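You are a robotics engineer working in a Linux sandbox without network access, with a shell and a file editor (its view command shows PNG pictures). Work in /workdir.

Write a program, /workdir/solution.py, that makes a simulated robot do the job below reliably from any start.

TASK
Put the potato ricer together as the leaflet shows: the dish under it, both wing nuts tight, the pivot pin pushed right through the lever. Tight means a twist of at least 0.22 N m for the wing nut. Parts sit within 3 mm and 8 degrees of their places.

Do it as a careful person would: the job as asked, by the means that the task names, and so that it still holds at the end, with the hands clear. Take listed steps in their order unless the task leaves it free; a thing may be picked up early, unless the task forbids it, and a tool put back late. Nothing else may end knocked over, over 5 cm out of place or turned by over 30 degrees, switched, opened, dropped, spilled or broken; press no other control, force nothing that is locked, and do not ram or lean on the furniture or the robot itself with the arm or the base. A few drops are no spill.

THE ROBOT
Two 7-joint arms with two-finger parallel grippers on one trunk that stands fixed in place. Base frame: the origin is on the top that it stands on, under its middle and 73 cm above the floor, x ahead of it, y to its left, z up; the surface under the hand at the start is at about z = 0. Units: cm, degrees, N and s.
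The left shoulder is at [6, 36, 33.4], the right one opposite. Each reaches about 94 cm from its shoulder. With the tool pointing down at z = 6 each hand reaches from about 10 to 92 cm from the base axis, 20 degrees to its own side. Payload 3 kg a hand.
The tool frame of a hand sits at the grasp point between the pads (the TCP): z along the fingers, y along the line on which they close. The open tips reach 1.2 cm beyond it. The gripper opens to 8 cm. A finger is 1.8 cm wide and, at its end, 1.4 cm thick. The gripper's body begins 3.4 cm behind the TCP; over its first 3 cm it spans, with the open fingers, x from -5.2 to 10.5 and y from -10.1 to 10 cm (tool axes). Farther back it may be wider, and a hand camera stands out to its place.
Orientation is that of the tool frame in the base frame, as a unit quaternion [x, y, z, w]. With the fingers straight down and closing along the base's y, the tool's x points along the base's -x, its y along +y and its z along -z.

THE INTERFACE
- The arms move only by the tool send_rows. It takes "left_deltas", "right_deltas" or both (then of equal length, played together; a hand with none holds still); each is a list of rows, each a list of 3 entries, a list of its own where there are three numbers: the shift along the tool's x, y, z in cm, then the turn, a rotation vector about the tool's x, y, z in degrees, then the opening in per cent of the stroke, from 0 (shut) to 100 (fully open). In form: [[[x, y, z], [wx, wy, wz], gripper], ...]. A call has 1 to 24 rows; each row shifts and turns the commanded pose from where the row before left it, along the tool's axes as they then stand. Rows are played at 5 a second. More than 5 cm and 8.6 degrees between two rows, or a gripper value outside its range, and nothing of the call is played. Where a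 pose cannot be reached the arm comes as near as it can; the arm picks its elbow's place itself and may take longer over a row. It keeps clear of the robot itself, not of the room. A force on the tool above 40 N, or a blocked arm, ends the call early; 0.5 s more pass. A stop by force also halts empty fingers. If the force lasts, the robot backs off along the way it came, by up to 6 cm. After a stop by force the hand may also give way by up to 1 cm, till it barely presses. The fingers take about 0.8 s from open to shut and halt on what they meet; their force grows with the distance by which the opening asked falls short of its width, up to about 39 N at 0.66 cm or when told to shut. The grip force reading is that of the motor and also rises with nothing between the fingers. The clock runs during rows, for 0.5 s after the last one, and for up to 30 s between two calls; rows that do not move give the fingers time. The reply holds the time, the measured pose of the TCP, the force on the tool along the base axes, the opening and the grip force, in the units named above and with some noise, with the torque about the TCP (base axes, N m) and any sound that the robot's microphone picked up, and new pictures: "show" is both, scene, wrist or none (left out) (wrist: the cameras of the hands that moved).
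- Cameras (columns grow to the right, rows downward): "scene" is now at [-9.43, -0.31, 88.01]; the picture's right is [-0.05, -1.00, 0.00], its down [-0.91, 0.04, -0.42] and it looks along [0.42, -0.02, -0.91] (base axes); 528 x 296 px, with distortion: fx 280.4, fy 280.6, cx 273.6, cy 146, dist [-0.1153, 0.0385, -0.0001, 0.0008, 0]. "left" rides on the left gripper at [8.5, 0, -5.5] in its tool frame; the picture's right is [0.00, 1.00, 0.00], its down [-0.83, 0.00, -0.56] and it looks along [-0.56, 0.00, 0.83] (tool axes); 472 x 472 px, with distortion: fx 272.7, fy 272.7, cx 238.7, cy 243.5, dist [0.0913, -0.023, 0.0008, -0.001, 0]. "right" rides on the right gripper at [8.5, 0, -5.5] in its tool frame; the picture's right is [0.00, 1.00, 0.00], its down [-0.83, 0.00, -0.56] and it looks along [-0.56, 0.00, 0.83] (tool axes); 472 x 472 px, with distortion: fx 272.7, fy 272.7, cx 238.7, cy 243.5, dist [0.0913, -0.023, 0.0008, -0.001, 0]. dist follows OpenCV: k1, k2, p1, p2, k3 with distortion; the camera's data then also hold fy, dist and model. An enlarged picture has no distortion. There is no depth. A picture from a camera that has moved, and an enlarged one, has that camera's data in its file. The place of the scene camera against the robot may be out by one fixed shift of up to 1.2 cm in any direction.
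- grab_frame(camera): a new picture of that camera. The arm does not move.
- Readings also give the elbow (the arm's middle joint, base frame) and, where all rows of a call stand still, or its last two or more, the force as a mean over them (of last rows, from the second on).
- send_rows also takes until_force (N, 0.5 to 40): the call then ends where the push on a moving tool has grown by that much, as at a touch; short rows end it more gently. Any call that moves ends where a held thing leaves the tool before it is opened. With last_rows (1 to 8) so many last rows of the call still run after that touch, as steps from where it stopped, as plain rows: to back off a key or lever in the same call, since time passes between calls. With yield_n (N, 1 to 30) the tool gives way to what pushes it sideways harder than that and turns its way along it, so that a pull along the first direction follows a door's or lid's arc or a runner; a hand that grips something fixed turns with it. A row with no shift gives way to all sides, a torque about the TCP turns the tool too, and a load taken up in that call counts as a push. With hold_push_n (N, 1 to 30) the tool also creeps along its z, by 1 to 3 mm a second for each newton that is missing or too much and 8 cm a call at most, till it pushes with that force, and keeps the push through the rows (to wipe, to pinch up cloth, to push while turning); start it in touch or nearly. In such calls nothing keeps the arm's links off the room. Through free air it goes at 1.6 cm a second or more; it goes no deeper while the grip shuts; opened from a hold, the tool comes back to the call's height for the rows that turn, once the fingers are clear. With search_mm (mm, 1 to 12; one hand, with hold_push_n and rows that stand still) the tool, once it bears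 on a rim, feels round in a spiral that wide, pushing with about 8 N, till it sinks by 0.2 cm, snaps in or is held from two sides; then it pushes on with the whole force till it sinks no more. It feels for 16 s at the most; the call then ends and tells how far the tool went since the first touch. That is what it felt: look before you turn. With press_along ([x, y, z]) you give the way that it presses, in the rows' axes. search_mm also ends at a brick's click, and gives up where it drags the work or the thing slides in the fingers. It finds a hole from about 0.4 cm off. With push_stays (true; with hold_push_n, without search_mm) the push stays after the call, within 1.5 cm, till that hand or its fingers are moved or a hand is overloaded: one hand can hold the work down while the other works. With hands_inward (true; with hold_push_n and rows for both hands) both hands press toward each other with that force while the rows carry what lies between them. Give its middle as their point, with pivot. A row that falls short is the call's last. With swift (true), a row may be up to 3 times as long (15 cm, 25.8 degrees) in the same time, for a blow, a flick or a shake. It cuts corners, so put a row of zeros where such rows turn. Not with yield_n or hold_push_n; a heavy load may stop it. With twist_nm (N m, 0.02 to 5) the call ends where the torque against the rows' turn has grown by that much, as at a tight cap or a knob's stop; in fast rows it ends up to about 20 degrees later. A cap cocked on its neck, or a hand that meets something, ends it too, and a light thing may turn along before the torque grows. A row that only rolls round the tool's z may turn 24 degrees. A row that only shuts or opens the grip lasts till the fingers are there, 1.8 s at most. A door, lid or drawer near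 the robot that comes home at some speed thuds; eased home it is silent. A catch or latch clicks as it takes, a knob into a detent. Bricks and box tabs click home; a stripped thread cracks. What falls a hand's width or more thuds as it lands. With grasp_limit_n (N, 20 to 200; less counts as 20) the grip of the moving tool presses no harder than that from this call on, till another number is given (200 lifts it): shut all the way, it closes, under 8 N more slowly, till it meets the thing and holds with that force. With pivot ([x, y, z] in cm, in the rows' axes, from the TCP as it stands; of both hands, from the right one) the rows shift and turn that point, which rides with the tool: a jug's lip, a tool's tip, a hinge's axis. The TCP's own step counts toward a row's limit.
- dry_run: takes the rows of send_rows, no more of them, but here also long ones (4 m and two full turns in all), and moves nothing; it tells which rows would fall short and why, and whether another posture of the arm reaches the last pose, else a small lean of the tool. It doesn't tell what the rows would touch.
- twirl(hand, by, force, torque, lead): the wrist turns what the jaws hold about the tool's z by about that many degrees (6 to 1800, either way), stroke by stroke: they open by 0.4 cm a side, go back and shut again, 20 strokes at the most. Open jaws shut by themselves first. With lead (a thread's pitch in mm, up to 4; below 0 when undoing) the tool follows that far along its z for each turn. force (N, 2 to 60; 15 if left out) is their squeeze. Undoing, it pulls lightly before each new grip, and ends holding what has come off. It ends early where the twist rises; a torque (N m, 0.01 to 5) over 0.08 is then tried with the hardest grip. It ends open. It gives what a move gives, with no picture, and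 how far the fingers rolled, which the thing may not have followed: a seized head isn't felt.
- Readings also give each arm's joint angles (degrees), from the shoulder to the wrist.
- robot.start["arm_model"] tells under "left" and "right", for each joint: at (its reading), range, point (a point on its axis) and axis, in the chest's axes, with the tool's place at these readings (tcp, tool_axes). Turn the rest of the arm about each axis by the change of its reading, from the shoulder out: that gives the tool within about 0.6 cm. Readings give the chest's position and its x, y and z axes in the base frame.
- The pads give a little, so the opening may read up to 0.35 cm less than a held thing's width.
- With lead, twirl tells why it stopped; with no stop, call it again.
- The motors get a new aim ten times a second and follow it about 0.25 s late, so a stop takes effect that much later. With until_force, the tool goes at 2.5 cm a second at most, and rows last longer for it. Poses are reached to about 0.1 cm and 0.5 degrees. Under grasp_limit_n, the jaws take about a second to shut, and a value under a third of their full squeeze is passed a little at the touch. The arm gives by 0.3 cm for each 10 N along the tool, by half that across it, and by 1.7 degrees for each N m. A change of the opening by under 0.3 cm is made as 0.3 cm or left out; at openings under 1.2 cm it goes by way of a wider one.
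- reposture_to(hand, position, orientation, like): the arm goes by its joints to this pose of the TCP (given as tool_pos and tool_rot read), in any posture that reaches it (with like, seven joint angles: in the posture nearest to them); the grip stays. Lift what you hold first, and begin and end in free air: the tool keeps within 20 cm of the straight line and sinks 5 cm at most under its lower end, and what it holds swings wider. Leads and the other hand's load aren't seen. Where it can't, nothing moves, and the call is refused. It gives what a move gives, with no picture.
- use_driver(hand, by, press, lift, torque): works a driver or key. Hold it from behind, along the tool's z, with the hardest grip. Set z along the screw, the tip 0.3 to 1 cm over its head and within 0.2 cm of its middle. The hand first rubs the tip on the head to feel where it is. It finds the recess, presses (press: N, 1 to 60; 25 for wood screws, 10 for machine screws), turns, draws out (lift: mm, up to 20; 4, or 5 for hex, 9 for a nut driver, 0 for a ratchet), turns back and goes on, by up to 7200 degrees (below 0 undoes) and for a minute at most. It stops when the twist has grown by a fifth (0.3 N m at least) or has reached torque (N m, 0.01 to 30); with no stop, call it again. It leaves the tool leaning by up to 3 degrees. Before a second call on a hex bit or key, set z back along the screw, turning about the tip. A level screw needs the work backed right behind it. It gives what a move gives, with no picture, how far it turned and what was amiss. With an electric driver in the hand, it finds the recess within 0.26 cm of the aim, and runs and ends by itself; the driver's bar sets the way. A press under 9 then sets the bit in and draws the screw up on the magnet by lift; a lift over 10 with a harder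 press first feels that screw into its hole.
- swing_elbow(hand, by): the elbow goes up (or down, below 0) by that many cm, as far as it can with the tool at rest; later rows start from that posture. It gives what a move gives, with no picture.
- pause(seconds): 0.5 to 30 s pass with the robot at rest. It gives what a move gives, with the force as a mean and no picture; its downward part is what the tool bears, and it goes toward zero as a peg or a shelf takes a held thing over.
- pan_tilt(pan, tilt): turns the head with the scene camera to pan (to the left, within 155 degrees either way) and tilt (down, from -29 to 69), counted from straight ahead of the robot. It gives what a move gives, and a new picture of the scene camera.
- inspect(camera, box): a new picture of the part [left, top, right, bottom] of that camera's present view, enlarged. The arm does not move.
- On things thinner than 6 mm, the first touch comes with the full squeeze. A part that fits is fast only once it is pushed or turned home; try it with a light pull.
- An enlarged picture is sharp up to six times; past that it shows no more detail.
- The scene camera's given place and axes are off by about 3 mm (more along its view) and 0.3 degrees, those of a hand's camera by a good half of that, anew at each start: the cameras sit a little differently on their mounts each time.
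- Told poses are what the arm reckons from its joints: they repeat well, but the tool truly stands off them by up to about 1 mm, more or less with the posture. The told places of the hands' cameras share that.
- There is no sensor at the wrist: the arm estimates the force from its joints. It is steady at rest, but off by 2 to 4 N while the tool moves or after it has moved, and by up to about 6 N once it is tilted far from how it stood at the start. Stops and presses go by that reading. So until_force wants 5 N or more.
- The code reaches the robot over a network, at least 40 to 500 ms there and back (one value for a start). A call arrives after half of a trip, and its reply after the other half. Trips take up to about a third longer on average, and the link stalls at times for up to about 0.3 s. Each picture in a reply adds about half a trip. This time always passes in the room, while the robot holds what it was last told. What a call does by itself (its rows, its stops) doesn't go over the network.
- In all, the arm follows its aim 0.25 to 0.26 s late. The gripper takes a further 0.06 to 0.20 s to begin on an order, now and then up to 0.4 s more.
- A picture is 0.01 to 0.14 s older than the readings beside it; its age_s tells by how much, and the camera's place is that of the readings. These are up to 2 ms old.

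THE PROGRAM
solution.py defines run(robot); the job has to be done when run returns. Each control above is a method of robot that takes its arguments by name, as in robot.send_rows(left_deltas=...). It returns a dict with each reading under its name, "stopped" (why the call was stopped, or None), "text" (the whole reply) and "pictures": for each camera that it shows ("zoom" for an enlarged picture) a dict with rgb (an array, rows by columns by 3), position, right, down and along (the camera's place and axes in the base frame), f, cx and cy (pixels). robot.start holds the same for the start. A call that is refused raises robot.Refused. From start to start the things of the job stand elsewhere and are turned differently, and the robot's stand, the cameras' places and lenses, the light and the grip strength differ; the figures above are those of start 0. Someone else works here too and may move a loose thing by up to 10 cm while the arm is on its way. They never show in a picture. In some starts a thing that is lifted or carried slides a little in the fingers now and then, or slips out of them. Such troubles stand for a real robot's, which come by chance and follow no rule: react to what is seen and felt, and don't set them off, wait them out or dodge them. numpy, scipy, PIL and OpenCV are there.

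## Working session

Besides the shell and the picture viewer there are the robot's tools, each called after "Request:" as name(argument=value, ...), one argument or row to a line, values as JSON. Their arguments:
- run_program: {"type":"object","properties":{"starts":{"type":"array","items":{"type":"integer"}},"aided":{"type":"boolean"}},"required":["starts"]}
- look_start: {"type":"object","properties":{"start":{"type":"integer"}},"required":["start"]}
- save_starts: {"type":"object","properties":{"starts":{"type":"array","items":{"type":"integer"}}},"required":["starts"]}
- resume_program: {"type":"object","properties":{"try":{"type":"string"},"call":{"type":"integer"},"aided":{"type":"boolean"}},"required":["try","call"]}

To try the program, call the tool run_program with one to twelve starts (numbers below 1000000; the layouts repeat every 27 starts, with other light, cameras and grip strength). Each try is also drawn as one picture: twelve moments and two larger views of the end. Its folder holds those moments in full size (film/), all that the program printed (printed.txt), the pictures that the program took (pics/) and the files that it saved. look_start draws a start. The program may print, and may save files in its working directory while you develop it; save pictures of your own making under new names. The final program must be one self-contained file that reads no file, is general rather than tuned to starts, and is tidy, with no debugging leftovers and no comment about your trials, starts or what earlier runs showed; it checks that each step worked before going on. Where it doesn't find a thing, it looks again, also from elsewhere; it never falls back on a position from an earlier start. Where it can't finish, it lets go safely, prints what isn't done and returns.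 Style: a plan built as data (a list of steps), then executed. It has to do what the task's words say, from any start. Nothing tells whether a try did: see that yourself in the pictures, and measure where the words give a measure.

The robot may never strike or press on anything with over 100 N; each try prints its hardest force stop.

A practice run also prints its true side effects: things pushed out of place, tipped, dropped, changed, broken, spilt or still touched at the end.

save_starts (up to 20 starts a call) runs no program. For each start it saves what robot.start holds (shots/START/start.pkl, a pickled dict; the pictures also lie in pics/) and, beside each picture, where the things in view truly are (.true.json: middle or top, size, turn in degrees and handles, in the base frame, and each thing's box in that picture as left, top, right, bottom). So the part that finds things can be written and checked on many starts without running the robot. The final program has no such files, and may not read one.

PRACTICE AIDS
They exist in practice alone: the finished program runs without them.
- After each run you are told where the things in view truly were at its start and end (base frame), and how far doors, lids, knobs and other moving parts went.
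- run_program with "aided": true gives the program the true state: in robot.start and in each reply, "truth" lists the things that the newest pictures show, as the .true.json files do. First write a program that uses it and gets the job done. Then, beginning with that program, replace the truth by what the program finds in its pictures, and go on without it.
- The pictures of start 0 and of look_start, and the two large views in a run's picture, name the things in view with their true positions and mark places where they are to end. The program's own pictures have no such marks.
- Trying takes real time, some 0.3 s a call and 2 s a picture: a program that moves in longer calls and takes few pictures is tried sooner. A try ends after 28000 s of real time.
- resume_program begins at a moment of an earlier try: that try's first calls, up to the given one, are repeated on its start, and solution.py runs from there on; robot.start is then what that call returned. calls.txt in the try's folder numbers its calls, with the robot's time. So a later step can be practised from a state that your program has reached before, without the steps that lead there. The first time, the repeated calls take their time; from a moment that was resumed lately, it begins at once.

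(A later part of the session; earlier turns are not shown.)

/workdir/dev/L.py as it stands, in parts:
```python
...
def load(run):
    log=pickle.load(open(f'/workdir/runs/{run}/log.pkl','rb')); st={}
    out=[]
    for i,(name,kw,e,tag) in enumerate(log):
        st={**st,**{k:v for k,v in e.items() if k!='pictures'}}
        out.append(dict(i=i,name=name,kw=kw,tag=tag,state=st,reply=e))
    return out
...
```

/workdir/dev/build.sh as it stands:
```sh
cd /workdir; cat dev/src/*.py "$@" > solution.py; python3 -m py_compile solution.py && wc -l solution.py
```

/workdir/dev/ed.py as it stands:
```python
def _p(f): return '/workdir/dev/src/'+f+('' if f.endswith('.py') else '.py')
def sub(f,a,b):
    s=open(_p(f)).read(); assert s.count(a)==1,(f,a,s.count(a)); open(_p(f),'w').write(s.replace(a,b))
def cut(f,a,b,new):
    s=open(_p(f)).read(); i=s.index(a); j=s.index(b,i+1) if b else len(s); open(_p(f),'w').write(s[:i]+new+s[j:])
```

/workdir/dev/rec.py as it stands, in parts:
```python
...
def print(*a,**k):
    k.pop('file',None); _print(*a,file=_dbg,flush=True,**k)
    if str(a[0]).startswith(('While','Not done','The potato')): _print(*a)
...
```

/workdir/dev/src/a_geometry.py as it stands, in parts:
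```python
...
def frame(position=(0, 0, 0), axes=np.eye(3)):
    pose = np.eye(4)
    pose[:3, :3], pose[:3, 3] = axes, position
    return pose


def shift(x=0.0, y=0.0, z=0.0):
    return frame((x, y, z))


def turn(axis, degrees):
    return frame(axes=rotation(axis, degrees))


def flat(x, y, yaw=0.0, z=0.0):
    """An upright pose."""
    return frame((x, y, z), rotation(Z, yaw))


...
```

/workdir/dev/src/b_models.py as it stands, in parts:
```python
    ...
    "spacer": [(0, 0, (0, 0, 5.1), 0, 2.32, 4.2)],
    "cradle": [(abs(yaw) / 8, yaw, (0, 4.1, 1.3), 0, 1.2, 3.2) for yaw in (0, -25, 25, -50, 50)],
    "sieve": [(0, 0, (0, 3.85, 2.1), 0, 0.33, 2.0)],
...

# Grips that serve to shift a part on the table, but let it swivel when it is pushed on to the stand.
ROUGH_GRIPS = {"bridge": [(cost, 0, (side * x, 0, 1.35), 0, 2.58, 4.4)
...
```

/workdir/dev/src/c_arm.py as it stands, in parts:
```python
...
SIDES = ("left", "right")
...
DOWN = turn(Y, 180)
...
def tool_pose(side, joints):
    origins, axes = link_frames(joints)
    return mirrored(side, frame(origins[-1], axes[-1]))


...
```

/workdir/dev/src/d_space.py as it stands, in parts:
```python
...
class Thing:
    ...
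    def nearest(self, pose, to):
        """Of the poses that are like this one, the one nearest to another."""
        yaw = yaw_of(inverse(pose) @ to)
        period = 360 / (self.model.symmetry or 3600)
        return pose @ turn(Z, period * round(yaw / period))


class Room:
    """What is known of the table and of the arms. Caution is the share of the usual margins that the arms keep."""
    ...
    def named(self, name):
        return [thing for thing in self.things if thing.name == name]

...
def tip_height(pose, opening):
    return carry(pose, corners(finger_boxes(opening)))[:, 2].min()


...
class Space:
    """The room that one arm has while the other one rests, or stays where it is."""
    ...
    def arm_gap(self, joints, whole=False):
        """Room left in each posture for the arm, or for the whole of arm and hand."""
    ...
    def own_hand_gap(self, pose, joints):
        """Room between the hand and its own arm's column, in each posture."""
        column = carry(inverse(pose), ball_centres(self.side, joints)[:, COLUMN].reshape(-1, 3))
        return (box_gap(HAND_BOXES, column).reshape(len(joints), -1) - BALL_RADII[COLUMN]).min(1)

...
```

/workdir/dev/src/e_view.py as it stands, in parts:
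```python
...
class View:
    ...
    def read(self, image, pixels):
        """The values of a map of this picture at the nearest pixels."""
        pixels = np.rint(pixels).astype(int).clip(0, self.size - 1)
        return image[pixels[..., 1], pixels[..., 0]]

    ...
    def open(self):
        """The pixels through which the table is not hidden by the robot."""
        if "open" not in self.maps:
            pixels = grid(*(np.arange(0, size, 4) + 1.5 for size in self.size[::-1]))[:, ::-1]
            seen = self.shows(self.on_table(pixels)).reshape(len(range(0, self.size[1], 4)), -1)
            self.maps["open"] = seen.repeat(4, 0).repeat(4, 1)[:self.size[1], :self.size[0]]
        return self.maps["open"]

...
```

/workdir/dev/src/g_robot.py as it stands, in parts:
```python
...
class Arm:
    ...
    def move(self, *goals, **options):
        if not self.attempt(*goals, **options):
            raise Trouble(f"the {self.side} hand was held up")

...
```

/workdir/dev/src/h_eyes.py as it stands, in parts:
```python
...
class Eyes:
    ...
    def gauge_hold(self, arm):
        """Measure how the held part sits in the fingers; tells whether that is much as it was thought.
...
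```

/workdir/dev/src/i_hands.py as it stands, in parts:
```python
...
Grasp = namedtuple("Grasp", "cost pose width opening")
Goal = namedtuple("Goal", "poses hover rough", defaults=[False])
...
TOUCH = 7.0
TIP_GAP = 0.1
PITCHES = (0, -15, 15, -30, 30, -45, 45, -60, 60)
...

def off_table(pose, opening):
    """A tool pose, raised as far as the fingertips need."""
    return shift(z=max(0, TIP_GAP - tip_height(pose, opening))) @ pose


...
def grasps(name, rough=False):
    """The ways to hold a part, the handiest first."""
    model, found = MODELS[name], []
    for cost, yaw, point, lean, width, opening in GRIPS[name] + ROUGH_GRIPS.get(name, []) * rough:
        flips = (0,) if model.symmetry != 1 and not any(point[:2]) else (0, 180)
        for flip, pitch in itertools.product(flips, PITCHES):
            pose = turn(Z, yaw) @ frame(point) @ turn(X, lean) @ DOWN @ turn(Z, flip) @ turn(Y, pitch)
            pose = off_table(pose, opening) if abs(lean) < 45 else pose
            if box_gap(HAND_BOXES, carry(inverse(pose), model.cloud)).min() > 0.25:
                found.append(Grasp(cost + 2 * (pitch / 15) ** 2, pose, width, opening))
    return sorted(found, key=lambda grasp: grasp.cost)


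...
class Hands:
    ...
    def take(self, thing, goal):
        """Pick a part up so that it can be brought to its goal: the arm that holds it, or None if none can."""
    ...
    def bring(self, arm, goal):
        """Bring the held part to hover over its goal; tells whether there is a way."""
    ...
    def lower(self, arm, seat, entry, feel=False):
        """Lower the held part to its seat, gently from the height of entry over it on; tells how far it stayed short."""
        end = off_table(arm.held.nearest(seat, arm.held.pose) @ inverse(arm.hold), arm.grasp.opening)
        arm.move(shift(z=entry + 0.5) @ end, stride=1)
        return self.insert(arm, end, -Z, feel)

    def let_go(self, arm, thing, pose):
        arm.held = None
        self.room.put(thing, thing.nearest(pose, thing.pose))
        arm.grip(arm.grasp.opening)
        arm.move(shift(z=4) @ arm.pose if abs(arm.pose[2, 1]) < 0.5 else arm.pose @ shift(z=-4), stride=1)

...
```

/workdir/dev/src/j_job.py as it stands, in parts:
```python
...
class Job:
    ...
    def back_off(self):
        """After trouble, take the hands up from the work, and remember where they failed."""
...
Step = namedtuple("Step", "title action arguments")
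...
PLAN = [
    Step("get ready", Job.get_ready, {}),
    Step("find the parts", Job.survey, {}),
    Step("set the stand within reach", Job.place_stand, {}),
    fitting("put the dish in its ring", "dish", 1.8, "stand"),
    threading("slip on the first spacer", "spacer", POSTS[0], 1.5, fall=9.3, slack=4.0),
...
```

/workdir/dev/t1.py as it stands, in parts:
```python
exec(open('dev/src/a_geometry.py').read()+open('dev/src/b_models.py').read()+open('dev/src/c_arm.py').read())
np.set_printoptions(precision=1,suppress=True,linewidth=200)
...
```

View /workdir/tmp/a.png

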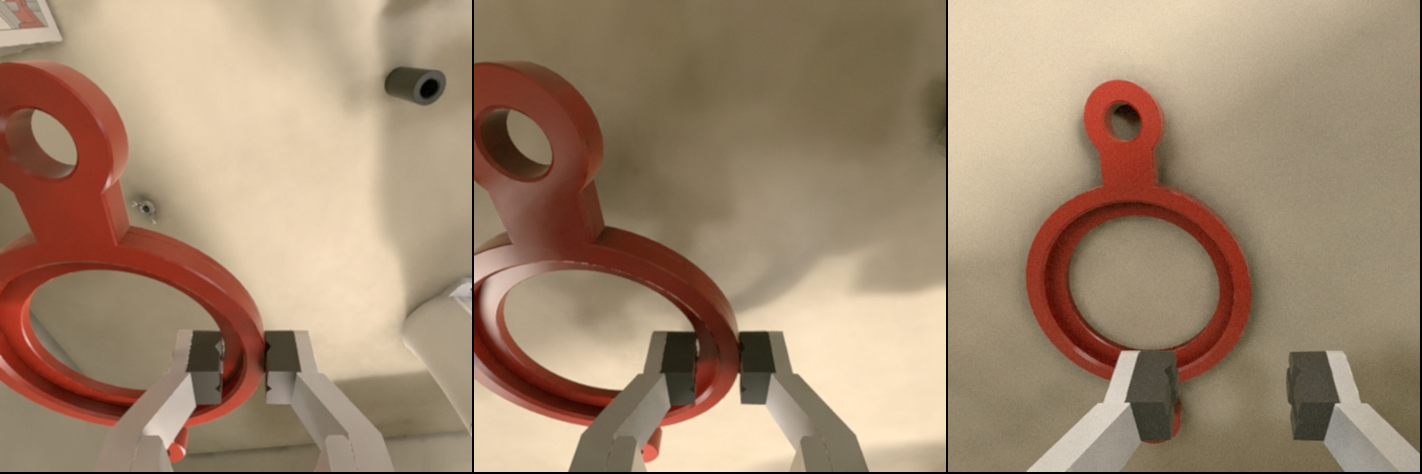

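```bash
cd /workdir && grep -n -B7 -A9 "passed its limit" runs/032_start57/dbg.txt runs/032_start32/dbg.txt | cut -d- -f2- | cut -c1-190; cat dev/calls.py
```

```text
17-identify nut 0.28@16,9/0 0.21@40,-61/0 0.21@16,9/0
18-identify nut 0.21@40,-61/0 0.18@40,-61/0 0.12@22,-5/0
19-== 2 set the stand within reach 39.9 #61 cpu 42
20-site 15.8 [31.08 -1.24] 71 ['dish', 'cradle', 'sieve']
21-plan cradle left 7.8 3.125
22-plan cradle right 13.4 2.0
23-   located cradle 0.83 err [-0.03 -0.09  0.  ] yaw -0.0 tilt 0.0/0 #65 cpu 47
runs/032_start57/dbg.txt:24:   #67 send_rows stopped in row 12 (right hand): the force on the tool passed its limit at 40 N (the readin 
25-grip cradle 1.38 42.7
26-   #69 send_rows stopped in row 4 (right hand): the held thing left the tool; the commanded pose is now the 
27-While trying to set the stand within reach: the cradle slipped out of the right hand.
28-site 15.8 [31.08 -1.24] 71 ['dish', 'cradle', 'sieve']
29-identify cradle 0.62@32,-10/0
30-plan cradle left 7.8 3.125
31-plan cradle right 12.8 5.125
32-   located cradle 0.79 err [-0.01 -0.14  0.  ] yaw 0.2 tilt 0.0/0 #83 cpu 54
33-grip cradle 1.36 42.4
-
116-   held spacer 0.70 err [ 0.01 -0.11  0.1 ]  tilt 0.4/1 #213 cpu 125
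117-   #214 send_rows  heard: thud
118-seat spacer [ 0.01 -0.06  0.21  0.18 -0.29 -0.02] 0.57
119-   seated spacer 0.57 err [-0.09 -0.06  0.  ]  tilt 0.0/0 #216 cpu 125
120-== 6 slide the cradle down the posts 378.9 #216 cpu 125
121-plan cradle right 9.3 0.0
122-   located cradle 0.81 err [ 0.02 -0.01  0.  ] yaw -0.1 tilt 0.0/0 #220 cpu 127
runs/032_start57/dbg.txt:123:   #222 send_rows stopped in row 12 (right hand): the force on the tool passed its limit at 40 N (the readin 
124-grip cradle 1.44 41.9
125-hold cradle [-0.02 -0.03 -0.06 -0.74 -0.27 -0.47] 0.71
126-   held cradle 0.71 err [-0.12 -0.04  0.2 ] yaw 0.3 tilt 0.7/0 #225 cpu 128
127-hold cradle [ 0.03  0.01 -0.   -0.04 -0.03 -0.06] 0.77
128-   held cradle 0.77 err [-0.03 -0.13  0.3 ] yaw 0.6 tilt 0.1/1 #228 cpu 130
129-guide posts [ 0.02  0.06  0.04  0.01  0.02 -0.  ] 0.54
130-   stand stand 0.54 err [-0.09 -0.04  0.  ] yaw 0.5 tilt 0.0/0 #229 cpu 130
131-   #231 send_rows stopped in row 24 (right hand): the force on the tool changed by as much as was asked; the 
132-lower cradle 5.62 [0.07 0.01 5.62] [-0.5, -0.2, -0.1] #231 cpu 130
-
84-   held spacer 0.60 err [0.07 0.09 0.09]  tilt 0.1/0 #160 cpu 82
85-   #161 send_rows  heard: thud
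86-seat spacer [ 0.03  0.04  0.2  -0.18 -0.18  0.02] 0.71
87-   seated spacer 0.71 err [0.08 0.02 0.  ]  tilt 0.0/0 #163 cpu 82
88-== 6 slide the cradle down the posts 258.4 #163 cpu 82
89-plan cradle right 9.6 0.0
90-   located cradle 0.85 err [0.05 0.15 0.  ] yaw -0.5 tilt 0.0/0 #167 cpu 84
runs/032_start32/dbg.txt:91:   #170 send_rows stopped in row 1 (right hand): the force on the tool passed its limit at 40 N (the reading 
92-grip cradle 1.98 0.1
93-While trying to slide the cradle down the posts: the fingers did not close properly on the cradle.
94-plan cradle left 16.2 0.0
95-   located cradle 0.87 err [-0.04  0.03  0.  ] yaw -0.1 tilt 0.0/0 #178 cpu 87
96-grip cradle 1.45 28.4
97-hold cradle [ 0.    0.02 -0.04  0.41 -0.06  0.45] 0.75
98-   held cradle 0.75 err [-0.05  0.07  0.15] yaw -0.5 tilt 0.3/1 #183 cpu 88
99-hold cradle [ 0.01  0.   -0.01 -0.2   0.05  0.02] 0.7
100-   held cradle 0.70 err [0.03 0.02 0.17] yaw 0.1 tilt 0.2/1 #186 cpu 90
"""python3 dev/calls.py run first last [side] [thing]"""
exec(open('/workdir/dev/L.py').read())
log=load(sys.argv[1]); a,b=int(sys.argv[2]),int(sys.argv[3])
for c in log[a:b+1]:
    kw=c['kw']; h=kw.get('hand') or kw.get('camera') or next((s for s in SIDES if s+'_deltas' in kw),None)
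    if h not in SIDES: print(c['i'],c['name']); continue
    s=c['state']; T=toolpose(c,h); rows=kw.get(h+'_deltas',[])
    tr=[ (t['centre'],t['yaw'],t['tilt']) for t in c['reply'].get('truth') or [] if len(sys.argv)>4 and NAMES.get(t['name'])==sys.argv[4]]
    print(c['i'],c['name'][:4],h[0],'t%.1f'%s['time'],len(rows),np.round(np.sum([r[0]+r[1] for r in rows],0),2) if rows else '',round(rows[-1][2]*.08,1) if rows else '',{k:v for k,v in kw.items() if k in('twist_nm','until_force','search_mm')} or '','->',T[:3,3],'yaw %.0f tilt %.1f'%(yaw_of(T),180-tilt_of(T)),'w',s[h+'_gripper_width'],s[h+'_finger_force'],'F',s[h+'_wrist_force'],'M',s[h+'_moment'],(c['reply'].get('stopped') or '')[:40],tr or '')
```

```bash
cd /workdir && python3 dev/calls.py 032_start57 65 69 | cut -c1-260; python3 dev/calls.py 032_start57 220 224 | cut -c1-260;  python3 dev/calls.py 032_start32 167 171 | cut -c1-260; python3 dev/calls.py 032_start50 100 103 | cut -c1-260; python3 - <<'E'
exec(open('/workdir/dev/L.py').read())
for r,i in (('032_start57',67),('032_start57',222),('032_start32',170)): print(load(r)[i]['reply']['stopped'])
E
```

```text
65 insp r t76.8 0    -> [ 36.55 -10.52   6.94] yaw -88 tilt 15.0 w 3.18 0.0 F [0.5, -1.0, 0.8] M [0.25, 0.14, 0.27]  
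66 send r t78.2 1 [ 0.24 -0.11 -0.    0.2  -0.03 -0.16] 3.2  -> [ 36.69 -10.72   7.08] yaw -88 tilt 14.9 w 3.18 0.1 F [0.5, -0.6, 0.4] M [0.14, 0.21, 0.2]  
67 send r t81.4 12 [-1.41  0.03  5.39  0.04  0.13 -0.19] 3.2 {'until_force': 10} -> [ 36.69 -10.77   1.52] yaw -88 tilt 15.0 w 3.18 0.1 F [0.3, -1.5, 1.4] M [0.01, 0.01, 0.32] stopped in row 12 (right hand): the forc 
68 send r t82.9 1 [0. 0. 0. 0. 0. 0.] 0.0  -> [ 36.7  -10.77   1.57] yaw -87 tilt 15.4 w 1.38 42.7 F [0.9, -2.6, 4.0] M [-0.08, 0.2, 0.31]  
69 send r t84.1 9 [  6.2    0.17 -22.59   0.     0.     0.  ] 0.0  -> [ 36.66 -10.88   8.45] yaw -88 tilt 15.0 w 0.0 32.2 F [-0.3, -1.9, 0.3] M [0.3, 0.07, 0.09] stopped in row 4 (right hand): the held  
220 insp r t386.3 0    -> [43.28 22.59  6.84] yaw -52 tilt 0.1 w 3.2 0.1 F [0.5, 0.2, 0.7] M [0.13, 0.21, 0.09]  
221 send r t387.6 1 [-0.22  0.24  0.04 -0.1   0.05  0.39] 3.2  -> [42.88 22.57  6.8 ] yaw -52 tilt 0.1 w 3.2 0.1 F [1.1, -0.1, 0.1] M [0.24, 0.31, 0.11]  
222 send r t390.9 12 [ 0.02 -0.08  5.5  -0.1   0.05 -0.13] 3.2 {'until_force': 10} -> [42.97 22.62  1.39] yaw -52 tilt 0.1 w 3.2 0.1 F [1.4, -1.1, 1.7] M [0.21, 0.1, 0.16] stopped in row 12 (right hand): the forc 
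223 send r t392.1 1 [0. 0. 0. 0. 0. 0.] 0.0  -> [42.97 22.62  1.39] yaw -52 tilt 0.0 w 1.44 41.9 F [1.4, -0.6, 1.4] M [0.15, 0.04, 0.15]  
224 send r t394.6 9 [  0.     0.   -23.61   0.     0.     0.  ] 0.0  -> [42.91 22.57 25.  ] yaw -52 tilt 0.1 w 1.44 42.3 F [0.6, -0.6, -1.1] M [0.01, -0.01, 0.12]  
167 insp r t266.0 0    -> [42.91 22.83  6.86] yaw -47 tilt 0.0 w 3.23 0.0 F [-0.1, 0.3, 1.9] M [-0.06, -0.04, -0.08]  
168 send r t267.4 1 [-0.02 -0.04  0.06  0.    0.   -0.17] 3.2  -> [42.94 22.78  6.78] yaw -47 tilt 0.0 w 3.23 0.0 F [-0.3, 0.2, 1.7] M [-0.09, -0.05, -0.02]  
169 send r t270.2 11 [-0.07 -0.05  5.48  0.    0.   -0.17] 3.2 {'until_force': 10} -> [42.83 22.91  1.33] yaw -47 tilt 0.0 w 3.21 0.0 F [0.1, -0.7, 3.0] M [0.09, -0.08, 0.0]  
170 send r t271.2 1 [0. 0. 0. 0. 0. 0.] 0.0  -> [42.82 22.9   1.33] yaw -46 tilt 0.1 w 1.98 0.1 F [0.4, -0.1, 1.5] M [-0.12, 0.03, -0.02] stopped in row 1 (right hand): the force 
171 send r t272.2 1 [0. 0. 0. 0. 0. 0.] 3.2  -> [42.82 22.9   1.33] yaw -46 tilt 0.1 w 3.19 0.1 F [0.5, -0.1, 1.3] M [-0.14, 0.01, -0.03]  
100 insp r t147.0 0    -> [31.48 -2.25  6.98] yaw -102 tilt 14.6 w 3.23 0.0 F [-0.6, -1.6, 1.7] M [0.22, -0.18, -0.14]  
101 send r t148.5 1 [ 0.02  0.09 -0.02  0.09  0.35  0.13] 3.2  -> [31.39 -2.3   6.98] yaw -102 tilt 15.1 w 3.23 0.0 F [-0.4, -1.6, 1.9] M [0.22, -0.08, -0.15]  
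102 send r t151.4 11 [-1.48  0.01  5.27  0.04 -0.13  0.12] 3.2 {'until_force': 10} -> [31.46 -2.23  2.39] yaw -102 tilt 15.1 w 3.23 0.1 F [-3.2, -0.6, 0.8] M [0.12, -0.3, 0.14] stopped in row 11 (right hand): the forc 
103 send r t152.5 1 [0. 0. 0. 0. 0. 0.] 5.2  -> [31.47 -2.24  2.4 ] yaw -103 tilt 15.1 w 5.22 0.0 F [-3.1, -1.0, 0.7] M [0.05, -0.37, 0.16]  
stopped in row 12 (right hand): the force on the tool passed its limit at 40 N (the readings are from after the stop); the commanded pose is now the measured one
stopped in row 12 (right hand): the force on the tool passed its limit at 40 N (the readings are from after the stop); the commanded pose is now the measured one
stopped in row 1 (right hand): the force on the tool passed its limit at 40 N (the readings are from after the stop); the commanded pose is now the measured one
```

```bash
cd /workdir && python3 - <<'E'
exec(open('/workdir/dev/ed.py').read())
sub('i_hands','TIP_GAP = 0.1','TIP_GAP = 0.25')
sub('i_hands','''def off_table(pose, opening):
    """A tool pose, raised as far as the fingertips need."""
    return shift(z=max(0, TIP_GAP - tip_height(pose, opening))) @ pose''','''def off_table(pose, opening, gap=TIP_GAP):
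    """A tool pose, raised as far as the fingertips need."""
    return shift(z=max(0, gap - tip_height(pose, opening))) @ pose''')
sub('i_hands','''            pose = off_table(pose, opening) if abs(lean) < 45 else pose''','''            pose = off_table(pose, opening, LEDGES.get(name, TIP_GAP)) if abs(lean) < 45 else pose''')
sub('b_models','''(0, 4.1, 1.3), 0, 1.2, 3.2) for yaw''','''(0, 4.4, 1.35), 0, 0.75, 3.0) for yaw''')
sub('b_models','''# Grips that serve to shift''','''# The fingertips stay this high, so as to close on the wall of a part and not on a thin ledge at its foot.
LEDGES = {"cradle": 0.45}

# Grips that serve to shift''')
E
cat > tmp/exp_cradle.py <<'E'
RESUME=('032_start50',2)
def experiment(job):
    H,R=job.hands,job.room
    th=R.named('cradle')[0]; real=globals()['grasps']
    place=flat(42,2,-90)
    for yaw,pitch,gap in [(0,0,.45),(0,0,.45),(0,15,.45),(0,-15,.45),(0,30,.45),(25,0,.45),(50,0,.45),(0,0,.6),(0,0,.37),(25,15,.45)]:
        gs=[Grasp(0,off_table(turn(Z,yaw)@frame((0,4.4,1.35))@DOWN@turn(Z,flip)@turn(Y,pitch*(1 if flip else -1)),3.0,gap),0.75,3.0) for flip in(0,180)]
        globals()['grasps']=lambda n,r=False:gs
        print('EXP',yaw,pitch,gap)
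        try:
            arm=H.take(th,None); P=arm.pose
            arm.move(shift(0,10,5)@P,shift(-8,0,0)@P@turn(Z,25),P); job.eyes.gauge_hold(arm)
            H.bring(arm,Goal([th.nearest(place,th.pose)],4.0)); H.lower(arm,place,1.5); H.let_go(arm,th,place)
        except Trouble as t:
            print('TROUBLE',t); job.back_off()
        R.mishaps=[]
PLAN[2:]=[Step('exp',experiment,{})]
E
bash dev/build.sh dev/rec.py tmp/exp_cradle.py
```

```text
2260 solution.py
```

Request:
resume_program(
  try="032_start50",
  call=62,
  aided=true,
)

```text
start 50: the program ran to its end; ended at 170 s after 81 calls; force stops 0; side effects: none; picture: runs/033_start50/film.png
truly, at the start (base frame, cm): ricer stand middle [24.2, -30.9, 9.2], turned -80.0 degrees; mash dish middle [7.9, -20.1, 2.2], turned -109.0 degrees; spacer tube middle [13.9, -5.8, 2.8], turned -119.0 degrees; spacer tube middle [17.1, 0.8, 2.8], turned -57.0 degrees; ricer cradle middle [34.5, -3.4, 0.5], turned -107.0 degrees; ricing sieve middle [38.1, -19.5, 1.0], turned -92.0 degrees; ricer barrel middle [38.6, -36.5, 3.0], turned -85.0 degrees; ricer plunger middle [31.7, -47.4, 5.5], turned -69.0 degrees; ricer lever middle [27.8, -70.9, 0.9], turned -86.0 degrees; wing nut middle [22.2, 4.7, 1.0], turned -64.0 degrees; wing nut middle [40.4, -60.0, 1.0], turned -79.0 degrees; ricer leaflet middle [54.7, -28.9, 13.3], turned -90.0 degrees
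truly, at the end (base frame, cm): ricer stand middle [24.2, -30.9, 9.2], turned -80.0 degrees; mash dish middle [7.9, -20.1, 2.2], turned -109.0 degrees; spacer tube middle [13.9, -5.8, 2.8], turned -119.0 degrees; spacer tube middle [17.1, 0.8, 2.8], turned -57.0 degrees; ricer cradle middle [54.6, 17.8, 0.5], turned -62.0 degrees; ricing sieve middle [38.1, -19.5, 1.0], turned -92.0 degrees; ricer barrel middle [38.6, -36.5, 3.0], turned -85.0 degrees; ricer plunger middle [31.7, -47.4, 5.5], turned -69.0 degrees; ricer bridge middle [10.2, -53.9, 2.4], turned -83.0 degrees; ricer lever middle [27.8, -70.9, 0.9], turned -86.0 degrees; pivot pin middle [20.1, -59.9, 1.0], turned -89.0 degrees; wing nut middle [22.2, 4.7, 1.0], turned -64.0 degrees; wing nut middle [40.4, -60.0, 1.0], turned -79.0 degrees
n.py", line 2102, in perform
    return step.action(self, **step.arguments)
           ~~~~~~~~~~~^^^^^^^^^^^^^^^^^^^^^^^^
  File "solution.py", line 2254, in experiment
    arm=H.take(th,None); P=arm.pose
                           ^^^^^^^^
AttributeError: 'NoneType' object has no attribute 'pose'
```

```bash
cd /workdir && cut -c1-170 runs/033_start50/dbg.txt | head -70
```

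```text
== 2 exp 49.2 #0 cpu 0
EXP 0 0 0.45
plan cradle left 5.0 0
   located cradle 0.84 err [ 0.01 -0.01  0.  ] yaw -0.1 tilt 0.0/0 #4 cpu 1
grip cradle 0.75 23.8
hold cradle [ 0.02  0.01 -0.   -0.55 -0.37  0.34] 0.68
   held cradle 0.68 err [-0.01 -0.06  0.1 ] yaw -0.3 tilt 0.7/0 #9 cpu 3
hold cradle [ 0.01 -0.01 -0.01  0.25  0.04  0.03] 0.67
   held cradle 0.67 err [-0.04 -0.    0.15] yaw -0.5 tilt 0.7/1 #11 cpu 4
hold cradle [ 0.01  0.   -0.01  0.31 -0.04  0.01] 0.75
   held cradle 0.75 err [-0.02 -0.11  0.28] yaw 0.3 tilt 0.4/1 #14 cpu 6
   #16 send_rows stopped in row 9 (left hand): the force on the tool changed by as much as was asked; the c 
lower cradle -0.01 [ 0.04 -0.07 -0.01] [-0.3, -1.6, 1.0] #16 cpu 6
EXP 0 0 0.45
plan cradle left 2.6 0
   located cradle 0.82 err [ 0.   -0.04  0.  ] yaw -0.5 tilt 0.0/0 #22 cpu 6
grip cradle 0.75 23.9
hold cradle [ 0.03  0.01  0.01 -0.06 -0.21  0.14] 0.7
   held cradle 0.70 err [0.02 0.   0.17] yaw -0.2 tilt 0.3/0 #27 cpu 8
hold cradle [ 0.01 -0.   -0.01  0.25  0.01  0.05] 0.7
   held cradle 0.70 err [0.   0.03 0.09] yaw -0.2 tilt 0.1/0 #29 cpu 9
hold cradle [ 0.    0.   -0.02  0.33 -0.02  0.01] 0.74
   held cradle 0.74 err [ 0.03 -0.03  0.16] yaw 0.1 tilt 0.3/1 #32 cpu 10
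   #34 send_rows stopped in row 9 (left hand): the force on the tool changed by as much as was asked; the c 
lower cradle 0.02 [ 0.05 -0.05  0.02] [-0.9, -0.1, 0.5] #34 cpu 10
EXP 0 15 0.45
plan cradle left 3.8 0
   located cradle 0.87 err [-0.06 -0.04  0.  ] yaw -0.1 tilt 0.0/0 #40 cpu 11
grip cradle 0.0 16.4
TROUBLE the fingers did not close properly on the cradle
EXP 0 -15 0.45
plan cradle left 4.3 0
not located cradle 0.07
identify cradle 0.65@47,6/0
plan cradle left 3.3 0
   located cradle 0.73 err [-0.04  0.01  0.  ] yaw -0.1 tilt 0.0/0 #64 cpu 14
grip cradle 0.7 23.7
hold cradle [0.91 0.31 0.28 4.15 8.57 7.11] 0.31
   held cradle 0.31 err [ 0.33 -0.16  2.74] yaw -15.6 tilt 9.2/15 #69 cpu 16
   #70 send_rows stopped in row 6 (left hand): the held thing left the tool; the commanded pose is now the  heard: thud
TROUBLE the cradle slipped out of the left hand
EXP 0 30 0.45
identify cradle 0.65@55,18/0
plan cradle None inf None
Traceback (most recent call last):
  File "solution.py", line 2239, in run
    try: work(rec)
         ~~~~^^^^^
  File "solution.py", line 2168, in run
    job.perform(step)
    ~~~~~~~~~~~^^^^^^
  File "solution.py", line 2102, in perform
    return step.action(self, **step.arguments)
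           ~~~~~~~~~~~^^^^^^^^^^^^^^^^^^^^^^^^
  File "solution.py", line 2254, in experiment
    arm=H.take(th,None); P=arm.pose
                           ^^^^^^^^
AttributeError: 'NoneType' object has no attribute 'pose'
```

```bash
cd /workdir && cat > tmp/exp_cradle.py <<'E'
RESUME=('032_start50',2)
def experiment(job):
    H,R=job.hands,job.room
    th=R.named('cradle')[0]; real=globals()['grasps']
    place=flat(40,4,-90)
    W=(0,4.4,1.35)
    for yaw,pt,pitch,gap,w,op in [(25,W,0,.45,.75,3),(50,W,0,.45,.75,3),(0,W,0,.6,.75,3),(0,W,0,.37,.75,3),(0,W,0,.52,.75,3),(0,W,7,.4,.75,3),(0,(7,0,1.35),0,.25,2.76,4.6),(90,(0,5.9,1.35),0,.25,4.9,6.8),(90,(0,5.9,1.35),15,.2,4.9,6.8),(0,(7,0,1.35),15,.25,2.76,4.6)]:
        gs=[Grasp(0,off_table(turn(Z,yaw)@frame(pt)@DOWN@turn(Z,flip)@turn(Y,pitch*(1 if flip else -1)),op,gap),w,op) for flip in(0,180)]
        globals()['grasps']=lambda n,r=False:gs
        print('EXP',yaw,pt,pitch,gap)
        try:
            arm=H.take(th,None)
            if arm is None: continue
            P=arm.pose
            arm.move(shift(0,5,2)@P,shift(-4,0,0)@P@turn(Z,15),P); job.eyes.gauge_hold(arm)
            H.bring(arm,Goal([th.nearest(place,th.pose)],4.0)); H.lower(arm,place,1.5); H.let_go(arm,th,place)
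        except Trouble as t:
            print('TROUBLE',t); job.back_off()
        R.mishaps=[]
PLAN[2:]=[Step('exp',experiment,{})]
E
bash dev/build.sh dev/rec.py tmp/exp_cradle.py
```

```text
2263 solution.py
```

Request:
resume_program(
  try="032_start50",
  call=62,
  aided=true,
)

```text
start 50: the program ran to its end; ended at 382 s after 185 calls; force stops 0; side effects: ricer cradle is still touched; picture: runs/034_start50/film.png
truly, at the start (base frame, cm): ricer stand middle [24.2, -30.9, 9.2], turned -80.0 degrees; mash dish middle [7.9, -20.1, 2.2], turned -109.0 degrees; spacer tube middle [13.9, -5.8, 2.8], turned -119.0 degrees; spacer tube middle [17.1, 0.8, 2.8], turned -57.0 degrees; ricer cradle middle [34.5, -3.4, 0.5], turned -107.0 degrees; ricing sieve middle [38.1, -19.5, 1.0], turned -92.0 degrees; ricer barrel middle [38.6, -36.5, 3.0], turned -85.0 degrees; ricer plunger middle [31.7, -47.4, 5.5], turned -69.0 degrees; ricer lever middle [27.8, -70.9, 0.9], turned -86.0 degrees; wing nut middle [22.2, 4.7, 1.0], turned -64.0 degrees; wing nut middle [40.4, -60.0, 1.0], turned -79.0 degrees; ricer leaflet middle [54.7, -28.9, 13.3], turned -90.0 degrees
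truly, at the end (base frame, cm): ricer stand middle [24.2, -30.9, 9.2], turned -80.0 degrees; mash dish middle [7.9, -20.1, 2.2], turned -109.0 degrees; spacer tube middle [13.9, -5.8, 2.8], turned -119.0 degrees; spacer tube middle [17.1, 0.8, 2.8], turned -57.0 degrees; ricer cradle middle [40.0, 4.6, 21.4], turned -90.0 degrees; ricing sieve middle [38.1, -19.5, 1.0], turned -92.0 degrees; ricer plunger middle [31.7, -47.4, 5.5], turned -69.0 degrees; ricer lever middle [27.8, -70.9, 0.9], turned -86.0 degrees; wing nut middle [22.2, 4.7, 1.0], turned -64.0 degrees
The potato ricer is put together.
```

```bash
cd /workdir && grep -E "^EXP|^grip|held|TROUBLE|not loc|identify" runs/034_start50/dbg.txt | cut -c1-110
```

```text
EXP 25 (0, 4.4, 1.35) 0 0.45
grip cradle 0.7 24.3
   held cradle 0.73 err [ 0.04 -0.    0.14] yaw 0.2 tilt 0.2/1 #9 cpu 3
   held cradle 0.73 err [-0.01  0.02  0.14] yaw -0.6 tilt 0.2/1 #11 cpu 5
   held cradle 0.76 err [0.01 0.04 0.1 ] yaw 0.2 tilt 0.5/1 #14 cpu 7
EXP 50 (0, 4.4, 1.35) 0 0.45
grip cradle 0.72 23.9
   held cradle 0.76 err [0.01 0.01 0.18] yaw -0.8 tilt 0.4/0 #27 cpu 10
   held cradle 0.76 err [0.02 0.05 0.19] yaw -0.0 tilt 0.1/1 #29 cpu 12
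   held cradle 0.79 err [ 0.05 -0.03  0.17] yaw 0.1 tilt 0.1/1 #32 cpu 14
EXP 0 (0, 4.4, 1.35) 0 0.6
TROUBLE the fingers met something on the way to the cradle
EXP 0 (0, 4.4, 1.35) 0 0.37
not located cradle 0.05
identify cradle 0.61@45,8/0
grip cradle 0.75 24.3
   held cradle 0.69 err [0.01 0.04 0.12] yaw -0.3 tilt 0.4/0 #67 cpu 20
   held cradle 0.71 err [0.02 0.03 0.09] yaw -0.2 tilt 0.5/0 #69 cpu 21
   held cradle 0.75 err [-0.04 -0.06  0.15] yaw 0.3 tilt 0.5/1 #72 cpu 22
EXP 0 (0, 4.4, 1.35) 0 0.52
grip cradle 0.75 24.3
   held cradle 0.74 err [-0.03  0.02  0.12] yaw 0.2 tilt 0.3/0 #85 cpu 24
   held cradle 0.75 err [-0.04  0.01  0.19] yaw 0.2 tilt 0.2/0 #87 cpu 25
   held cradle 0.76 err [-0.03  0.01  0.16] yaw 0.1 tilt 0.3/0 #90 cpu 27
EXP 0 (0, 4.4, 1.35) 7 0.4
grip cradle 1.27 24.3
TROUBLE the fingers did not close properly on the cradle
EXP 0 (7, 0, 1.35) 0 0.25
grip cradle 2.65 24.2
   held cradle 0.61 err [-0.02  0.03  0.5 ] yaw 0.9 tilt 2.9/3 #116 cpu 31
   held cradle 0.62 err [ 0.21 -0.01  0.58] yaw 2.5 tilt 3.2/3 #118 cpu 33
   held cradle 0.61 err [0.2  0.1  0.75] yaw 1.6 tilt 3.8/4 #121 cpu 35
EXP 90 (0, 5.9, 1.35) 0 0.25
grip cradle 5.05 23.6
   held cradle 0.79 err [ 0.11 -0.    0.22] yaw -0.6 tilt 0.4/0 #134 cpu 38
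   held cradle 0.78 err [ 0.09 -0.01  0.22] yaw -0.4 tilt 0.5/0 #136 cpu 40
   held cradle 0.79 err [ 0.08 -0.05  0.36] yaw -1.1 tilt 0.2/1 #139 cpu 42
EXP 90 (0, 5.9, 1.35) 15 0.2
grip cradle 4.9 23.2
   #151 send_rows stopped in row 3 (left hand): the held thing left the tool; the commanded pose is now the  
TROUBLE the cradle slipped out of the left hand
EXP 0 (7, 0, 1.35) 15 0.25
identify cradle 0.40@41,4/0
grip cradle 2.65 24.1
   held cradle 0.35 err [-0.13 -0.27  6.25] yaw -4.6 tilt 11.7/30 #171 cpu 52
   held cradle 0.65 err [-0.03  0.23  4.6 ] yaw -0.5 tilt 22.2/31 #173 cpu 59
   held cradle 0.81 err [0.02 0.12 2.67] yaw 0.2 tilt 17.8/18 #176 cpu 63
   held cradle 0.87 err [0.02 0.17 1.79] yaw 0.1 tilt 11.2/11 #180 cpu 68
   held cradle 0.84 err [0.04 0.18 1.81] yaw 0.4 tilt 11.7/12 #184 cpu 71
TROUBLE the cradle does not stay still in the fingers
```

```bash
cd /workdir && python3 - <<'E'
exec(open('/workdir/dev/L.py').read())
log=load('032_start28')
for c in log[263:292]:
    if c['name']=='reposture_to':
        J=np.array(c['state']['right_joint angles']); L=np.array(c['kw']['like'])
        R=Room(); R.joints={s:np.array(c['state'][s+'_joint angles']) for s in SIDES}; S=Space(R,'right',other_rests=False)
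        print(c['i'],c['kw']['hand'],L.round(),np.round(c['kw']['position']),'REF' if 'refused' in c['reply'] else '', J.round(), S.arm_gap(L[None],True), S.own_hand_gap(tool_pose('right',L),L[None]))
E
grep -h REFUSED runs/0[23]*/dbg.txt | cut -d' ' -f5- | sort | uniq -c; grep -c REFUSED runs/03[12]*/dbg.txt
```

```text
264 right [ 34.  -6.   4. 125. -32.  91. -14.] [ 45. -19.  35.]  [ 31.  -6.   8. 125. -32.  91. -14.] [19.57] [28.85]
265 right [ 69.  37.  -2.  81. -39.  86. -54.] [43. 19. 25.]  [ 68.  37.  -1.  81. -39.  86. -54.] [8.65] [43.07]
269 right [ 66.  29.   1.  90. -21.  77. -42.] [37. 20. 24.]  [ 65.  30.   3.  90. -22.  78. -41.] [9.82] [43.33]
270 right [ 60. -29.   3. 163. 130.   6.  48.] [28. -5. 27.]  [ 58. -29.   5. 163. 129.   6.  50.] [9.52] [15.59]
274 right [ 50. -34.   5. 170. 148.  25.  27.] [28. -5. 27.]  [ 50. -34.   6. 170. 148.  25.  28.] [7.26] [13.66]
278 right [ 84. -43. -45. 172. 159.  30. -15.] [28. -5. 27.] REF [ 49. -34.   6. 170. 148.  26.  28.] [1.84] [11.65]
279 right [ 67. -38. -20. 171. 153.  28.   6.] [29. -5. 28.]  [ 64. -38. -17. 172. 153.  29.   9.] [4.43] [13.18]
280 right [ 84. -43. -45. 172. 159.  30. -15.] [28. -5. 27.] REF [ 64. -38. -17. 172. 153.  29.   9.] [1.84] [11.65]
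281 right [ 74. -40. -31. 172. 156.  29.  -3.] [29. -5. 28.]  [ 71. -39. -28. 172. 155.  30.   0.] [3.16] [12.53]
282 right [ 84. -43. -45. 172. 159.  30. -15.] [28. -5. 27.] REF [ 71. -39. -28. 172. 155.  30.   0.] [1.84] [11.65]
283 right [ 78. -41. -36. 172. 157.  30.  -7.] [28. -5. 28.]  [ 75. -40. -33. 172. 156.  30.  -4.] [2.63] [12.24]
284 right [ 84. -43. -45. 172. 159.  30. -15.] [28. -5. 27.] REF [ 75. -40. -33. 172. 156.  30.  -4.] [1.84] [11.65]
285 right [ 84. -43. -45. 172. 159.  30. -15.] [28. -5. 27.] REF [ 75. -40. -33. 172. 156.  30.  -4.] [1.84] [11.65]
286 right [ 79. -41. -39. 172. 158.  30.  -9.] [28. -5. 27.]  [ 77. -40. -35. 172. 156.  30.  -6.] [2.4] [12.07]
287 right [ 84. -43. -45. 172. 159.  30. -15.] [28. -5. 27.] REF [ 77. -40. -35. 172. 156.  30.  -6.] [1.84] [11.65]
288 right [ 80. -41. -40. 172. 158.  30. -10.] [28. -5. 27.]  [ 78. -40. -36. 172. 157.  31.  -7.] [2.28] [12.]
289 right [ 84. -43. -45. 172. 159.  30. -15.] [28. -5. 27.] REF [ 78. -40. -36. 172. 157.  31.  -7.] [1.84] [11.65]
290 right [ 81. -41. -41. 172. 158.  30. -11.] [28. -5. 27.]  [ 78. -40. -36. 172. 156.  31.  -7.] [2.22] [11.98]
291 right [ 84. -43. -45. 172. 159.  30. -15.] [28. -5. 27.] REF [ 78. -40. -36. 172. 156.  31.  -7.] [1.84] [11.65]
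     87 REFUSED reposture_to it found no way there; nothing moved
      3 REFUSED send_rows 102.0 is not a number from 0 to 100
      6 REFUSED send_rows 104.62500000000001 is not a number from 0 to 100
      3 REFUSED send_rows 105.0 is not a number from 0 to 100
runs/031_start54/dbg.txt:2
runs/031_start61/dbg.txt:0
runs/031_start63/dbg.txt:0
runs/031_start65/dbg.txt:0
runs/031_start66/dbg.txt:6
runs/031_start76/dbg.txt:0
runs/032_start28/dbg.txt:25
runs/032_start32/dbg.txt:1
runs/032_start36/dbg.txt:0
runs/032_start45/dbg.txt:2
runs/032_start50/dbg.txt:0
runs/032_start57/dbg.txt:7
runs/032_start88/dbg.txt:0
runs/032_start93/dbg.txt:0
```

```bash
cd /workdir && for r in 031_start54 031_start76 032_start57 032_start88 032_start36 032_start45 032_start93; do echo "--- $r"; sed -n '/== 15/,/== 17/p' runs/$r/dbg.txt | grep -E "^plan|located|^grip|^lower|^felt|^seat|^lever|While|left the" | cut -c1-110; done
```

```text
--- 031_start54
plan lever right 34.2 24.0
   located lever 0.70 err [0.1  0.04 0.  ] yaw 0.7 tilt 0.0/0 #447 cpu 145
grip lever 0.78 36.7
lower lever -0.02 [ 0.05 -0.05 -0.02] [-0.5, 1.1, -1.0] #456 cpu 146
seat lever [ 0.07 -0.04  0.02 -0.04  0.35  0.25] 0.78
lever [ 0.08 -0.11  0.   -0.   -0.    0.07] 0.77
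--- 031_start76
plan lever right 28.5 16.0
   located lever 0.78 err [ 0.07 -0.01  0.  ] yaw -0.2 tilt 0.0/0 #526 cpu 179
grip lever 0.79 29.2
lower lever 0.01 [ 0.06 -0.07  0.01] [-0.8, -3.6, -0.4] #536 cpu 180
seat lever [ 0.02  0.02 -0.   -0.24  0.16  0.04] 0.8
lever [ 0.07 -0.12  0.    0.01  0.    0.15] 0.76
--- 032_start57
plan lever right 22.0 0.0
   located lever 0.84 err [-0.01  0.21  0.  ] yaw 0.7 tilt 0.0/0 #594 cpu 224
grip lever 0.77 41.7
lower lever 0.02 [-0.08  0.    0.02] [-1.5, -0.3, -0.6] #604 cpu 224
seat lever [ 0.03 -0.11  0.05 -0.11  0.04  0.12] 0.82
lever [ 0.03 -0.09  0.01 -0.    0.    0.1 ] 0.8
--- 032_start88
plan lever right 27.1 0.0
   located lever 0.83 err [-0.01 -0.08  0.  ] yaw -0.1 tilt 0.0/0 #488 cpu 188
grip lever 0.79 27.7
   #492 send_rows stopped in row 5 (right hand): the held thing left the tool; the commanded pose is now the 
While trying to lay the lever in the bridge: the lever slipped out of the right hand.
plan lever right 29.9 0.0
   located lever 0.81 err [-0.01 -0.07  0.  ] yaw -0.2 tilt 0.0/0 #506 cpu 191
grip lever 0.79 27.6
lower lever 0.1 [-0.01  0.05  0.1 ] [-0.2, -1.0, -0.8] #515 cpu 191
seat lever [-0.03 -0.03  0.    0.04 -0.11 -0.16] 0.79
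lever [-0.03 -0.   -0.   -0.   -0.   -0.04] 0.79
--- 032_start36
plan lever right 34.6 24.0
   located lever 0.73 err [0.   0.04 0.  ] yaw -0.0 tilt 0.0/0 #502 cpu 187
grip lever 0.78 33.2
lower lever -0.04 [-0.06  0.   -0.04] [1.5, 1.2, -0.2] #511 cpu 187
seat lever [ 0.03  0.04  0.01 -0.05  0.14  0.06] 0.75
lever [ 0.   -0.09  0.01 -0.   -0.    0.13] 0.77
--- 032_start45
plan lever right 45.2 0.0
   located lever 0.75 err [ 0.04 -0.03  0.  ] yaw -0.6 tilt 0.0/0 #485 cpu 192
grip lever 0.77 40.7
lower lever -0.09 [-0.04  0.01 -0.09] [1.0, -1.3, 0.8] #500 cpu 192
seat lever [-0.02 -0.27 -0.    0.15  0.08  0.01] 0.73
lever [-0.02 -0.03  0.   -0.   -0.    0.  ] 0.77
--- 032_start93
plan lever right 30.7 10.0
   located lever 0.72 err [-0.12  0.1   0.  ] yaw -0.6 tilt 0.0/0 #515 cpu 172
grip lever 2.56 37.9
lower lever -0.07 [-0.03  0.06 -0.07] [-6.2, -1.1, 4.1] #526 cpu 173
seat lever [-0.04 -0.11  0.    0.17 -0.27 -0.09] 0.65
lever [-0.08  0.    0.    0.   -0.    0.09] 0.77
```

```bash
cd /workdir && sed -n '/== 2/,/== 3/p' runs/032_start93/dbg.txt | grep -vE "^hold|held" | cut -c1-130;  sed -n '/== 13/,/== 14/p' runs/032_start93/dbg.txt | cut -c1-130; sed -n '/== 17/,$p' runs/032_start93/dbg.txt | cut -c1-130 | uniq -c
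```

```text
== 2 set the stand within reach 31.9 #63 cpu 43
site 26.2 [17.45  5.93] 78 ['bridge']
plan bridge right 7.8 2.0
plan bridge right 15.0 4.0
   located bridge 0.77 err [ 0.   -0.02  0.  ] yaw -0.3 tilt 0.0/0 #68 cpu 47
grip bridge 2.38 38.1
   #78 send_rows stopped in row 9 (right hand): the force on the tool changed by as much as was asked; the  
lower bridge 0.01 [-0.11 -0.02  0.01] [-0.8, 0.3, -0.8] #78 cpu 48
aside bridge [ 50. -12.]
site 22.2 [17.45  5.93] 78 []
   located stand 0.74 err [0.07 0.02 0.  ] yaw 0.2 tilt 0.0/0 #84 cpu 50
grip stand 0.76 37.7
   located stand 0.75 err [0.07 0.   0.  ] yaw 0.1 tilt 0.0/0 #92 cpu 51
== 3 put the dish in its ring 117.8 #92 cpu 51
== 13 put on the second wing nut 626.2 #389 cpu 137
plan nut left 15.3 2.0
   located nut 0.65 err [0.05 0.02 0.  ] yaw 0.4 tilt 0.0/0 #395 cpu 138
grip nut 1.8 37.8
   #399 send_rows stopped in row 7 (left hand): the held thing left the tool; the commanded pose is now the  heard: thud
While trying to put on the second wing nut: the nut slipped out of the left hand.
identify nut 0.24@14,69/0
plan nut left 16.3 2.0
   located nut 0.65 err [ 0.03 -0.06  0.  ] yaw -0.1 tilt 0.0/0 #413 cpu 143
grip nut 1.8 37.9
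hold nut [-0.07 -0.   -0.09 -0.12  1.16 -0.12] 0.63
   held nut 0.63 err [0.01 0.   0.12] yaw -0.2 tilt 0.6/0 #418 cpu 147
hold nut [ 0.02 -0.    0.04  2.31 -1.25 -6.97] 0.54
   held nut 0.54 err [-0.06  0.06  0.02] yaw 0.0 tilt 1.2/1 #422 cpu 150
hold nut [-0.21 -0.    0.16 -0.02  0.14 -0.01] 0.62
   held nut 0.62 err [-0.05 -0.1  -0.16] yaw 0.0 tilt 0.4/1 #426 cpu 154
guide post [-0.04 -0.02  0.07  0.01 -0.01 -0.  ] 0.44
   stand stand 0.44 err [-0.03 -0.03  0.  ] yaw 0.0 tilt 0.0/0 #427 cpu 154
   #429 send_rows stopped in row 7 (left hand): the force on the tool changed by as much as was asked; the c 
lower nut -0.16 [-0.05 -0.14 -0.16] [-0.5, 0.0, 2.6] #429 cpu 154
hold nut [-0.02 -0.01 -0.02  0.08  1.27 -0.27] 0.64
   held nut 0.64 err [-0.04 -0.11 -0.1 ] yaw 0.4 tilt 1.0/0 #430 cpu 158
seat nut [-0.   -0.04  0.07 -0.32  1.04  0.02] 0.7
   seated nut 0.70 err [ 0.02  0.02 -0.05] yaw 0.0 tilt 0.0/0 #433 cpu 158
== 14 tighten the second wing nut 698.3 #433 cpu 158
      1 == 17 put the pivot pin in 872.3 #534 cpu 174
      2 plan pin None inf None
      1 While trying to put the pivot pin in: no hand can get at the pin.
      1 plan pin None inf None
      1 plan pin left 25.2 12.0
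      1 plan pin right 33.0 12.0
      1    located pin 0.59 err [ 0.69 -2.11  0.  ] yaw 179.7 tilt 0.0/0 #539 cpu 175
      1    #541 send_rows stopped in row 12 (right hand): the force on the tool changed by as much as was asked; the 
      1 While trying to put the pivot pin in: the fingers met something on the way to the pin.
      1 plan pin None inf None
      1 plan pin left 25.1 12.0
      1 plan pin left 40.7 12.0
      1    located pin 0.58 err [ 0.8  -2.11  0.  ] yaw 179.9 tilt 0.0/0 #548 cpu 176
      1    #550 send_rows stopped in row 12 (left hand): the force on the tool changed by as much as was asked; the  
      1 While trying to put the pivot pin in: the fingers met something on the way to the pin.
      1 plan pin None inf None
      1 plan pin left 44.9 12.0
      1 plan pin right 54.5 12.0
      1    located pin 0.61 err [ 0.8  -2.12  0.  ] yaw 179.3 tilt 0.0/0 #557 cpu 177
      8 plan pin None inf None
      1 While trying to put the pivot pin in: found no place to put the pin down.
      1 plan pin None inf None
      1 plan pin left 48.2 12.0
      1 plan pin left 63.5 12.0
      1    located pin 0.57 err [ 0.85 -2.08  0.  ] yaw 179.9 tilt 0.0/0 #564 cpu 179
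      8 plan pin None inf None
      1 While trying to put the pivot pin in: found no place to put the pin down.
      2 plan pin None inf None
      1 While trying to put the pivot pin in: no hand can get at the pin.
      1 identify pin 0.19@44,14/0 0.10@45,12/0
      1 plan pin None inf None
      1 plan pin left 60.2 12.0
      1 plan pin left 63.9 12.0
      1    located pin 0.74 err [-0.05 -0.05  0.  ] yaw 0.0 tilt 0.0/0 #579 cpu 183
      1 grip pin 4.57 37.7
      1 hold pin [-0.01 -0.01 -0.03  0.61 -0.66  0.56] 0.77
      1    held pin 0.77 err [ 0.01 -0.05  0.07] yaw -0.2 tilt 1.1/0 #584 cpu 184
      1 hold pin [ 0.01 -0.01 -0.    0.26 -0.01  0.31] 0.78
      1    held pin 0.78 err [-0.05 -0.02  0.15] yaw -0.7 tilt 0.6/1 #587 cpu 185
      1    #589 send_rows stopped in row 9 (left hand): the force on the tool changed by as much as was asked; the c 
      1 lower pin 0.01 [-0.01 -0.06  0.01] [-1.4, 0.5, 2.3] #589 cpu 185
      1 aside pin [42.  0.]
      1 plan pin left 22.1 2.0
      1    located pin 0.65 err [ 0.02 -0.    0.  ] yaw 0.2 tilt 0.0/0 #595 cpu 187
      1 grip pin 1.94 37.8
      1 hold pin [-0.03  0.   -0.03  0.02  3.48  0.47] 0.62
      1    held pin 0.62 err [-0.06  0.05  0.1 ] yaw 0.0 tilt 3.6/0 #600 cpu 188
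      1 hold pin [ 0.   -0.   -0.   -0.12  0.09 -0.08] 0.68
      1    held pin 0.68 err [-0.02 -0.09  0.16] yaw 0.1 tilt 0.2/4 #603 cpu 190
      1 guide bridge [ 0.05 -0.08 -0.1   0.06  0.04  0.05] 0.71
      1    stand stand 0.71 err [-0.08  0.05  0.  ] yaw 0.1 tilt 0.0/0 #604 cpu 190
      1    #606 send_rows stopped in row 12 (left hand): the force on the tool changed by as much as was asked; the  
      1 lower pin 0.08 [ 0.02 -0.09  0.09] [1.7, -0.6, 1.5] #606 cpu 190
      1 == 18 press the pivot pin home 991.8 #608 cpu 190
      1 guide bridge [-0.01  0.13 -0.05 -0.01 -0.01  0.2 ] 0.68
      1    stand stand 0.68 err [0.05 0.04 0.  ] yaw 0.3 tilt 0.0/0 #613 cpu 190
      1 pressed 4.9 [-2.1, 2.4, 4.0] #617 cpu 190
      1 == 19 take the hands away 1011.2 #618 cpu 190
      1 The potato ricer is put together.
```

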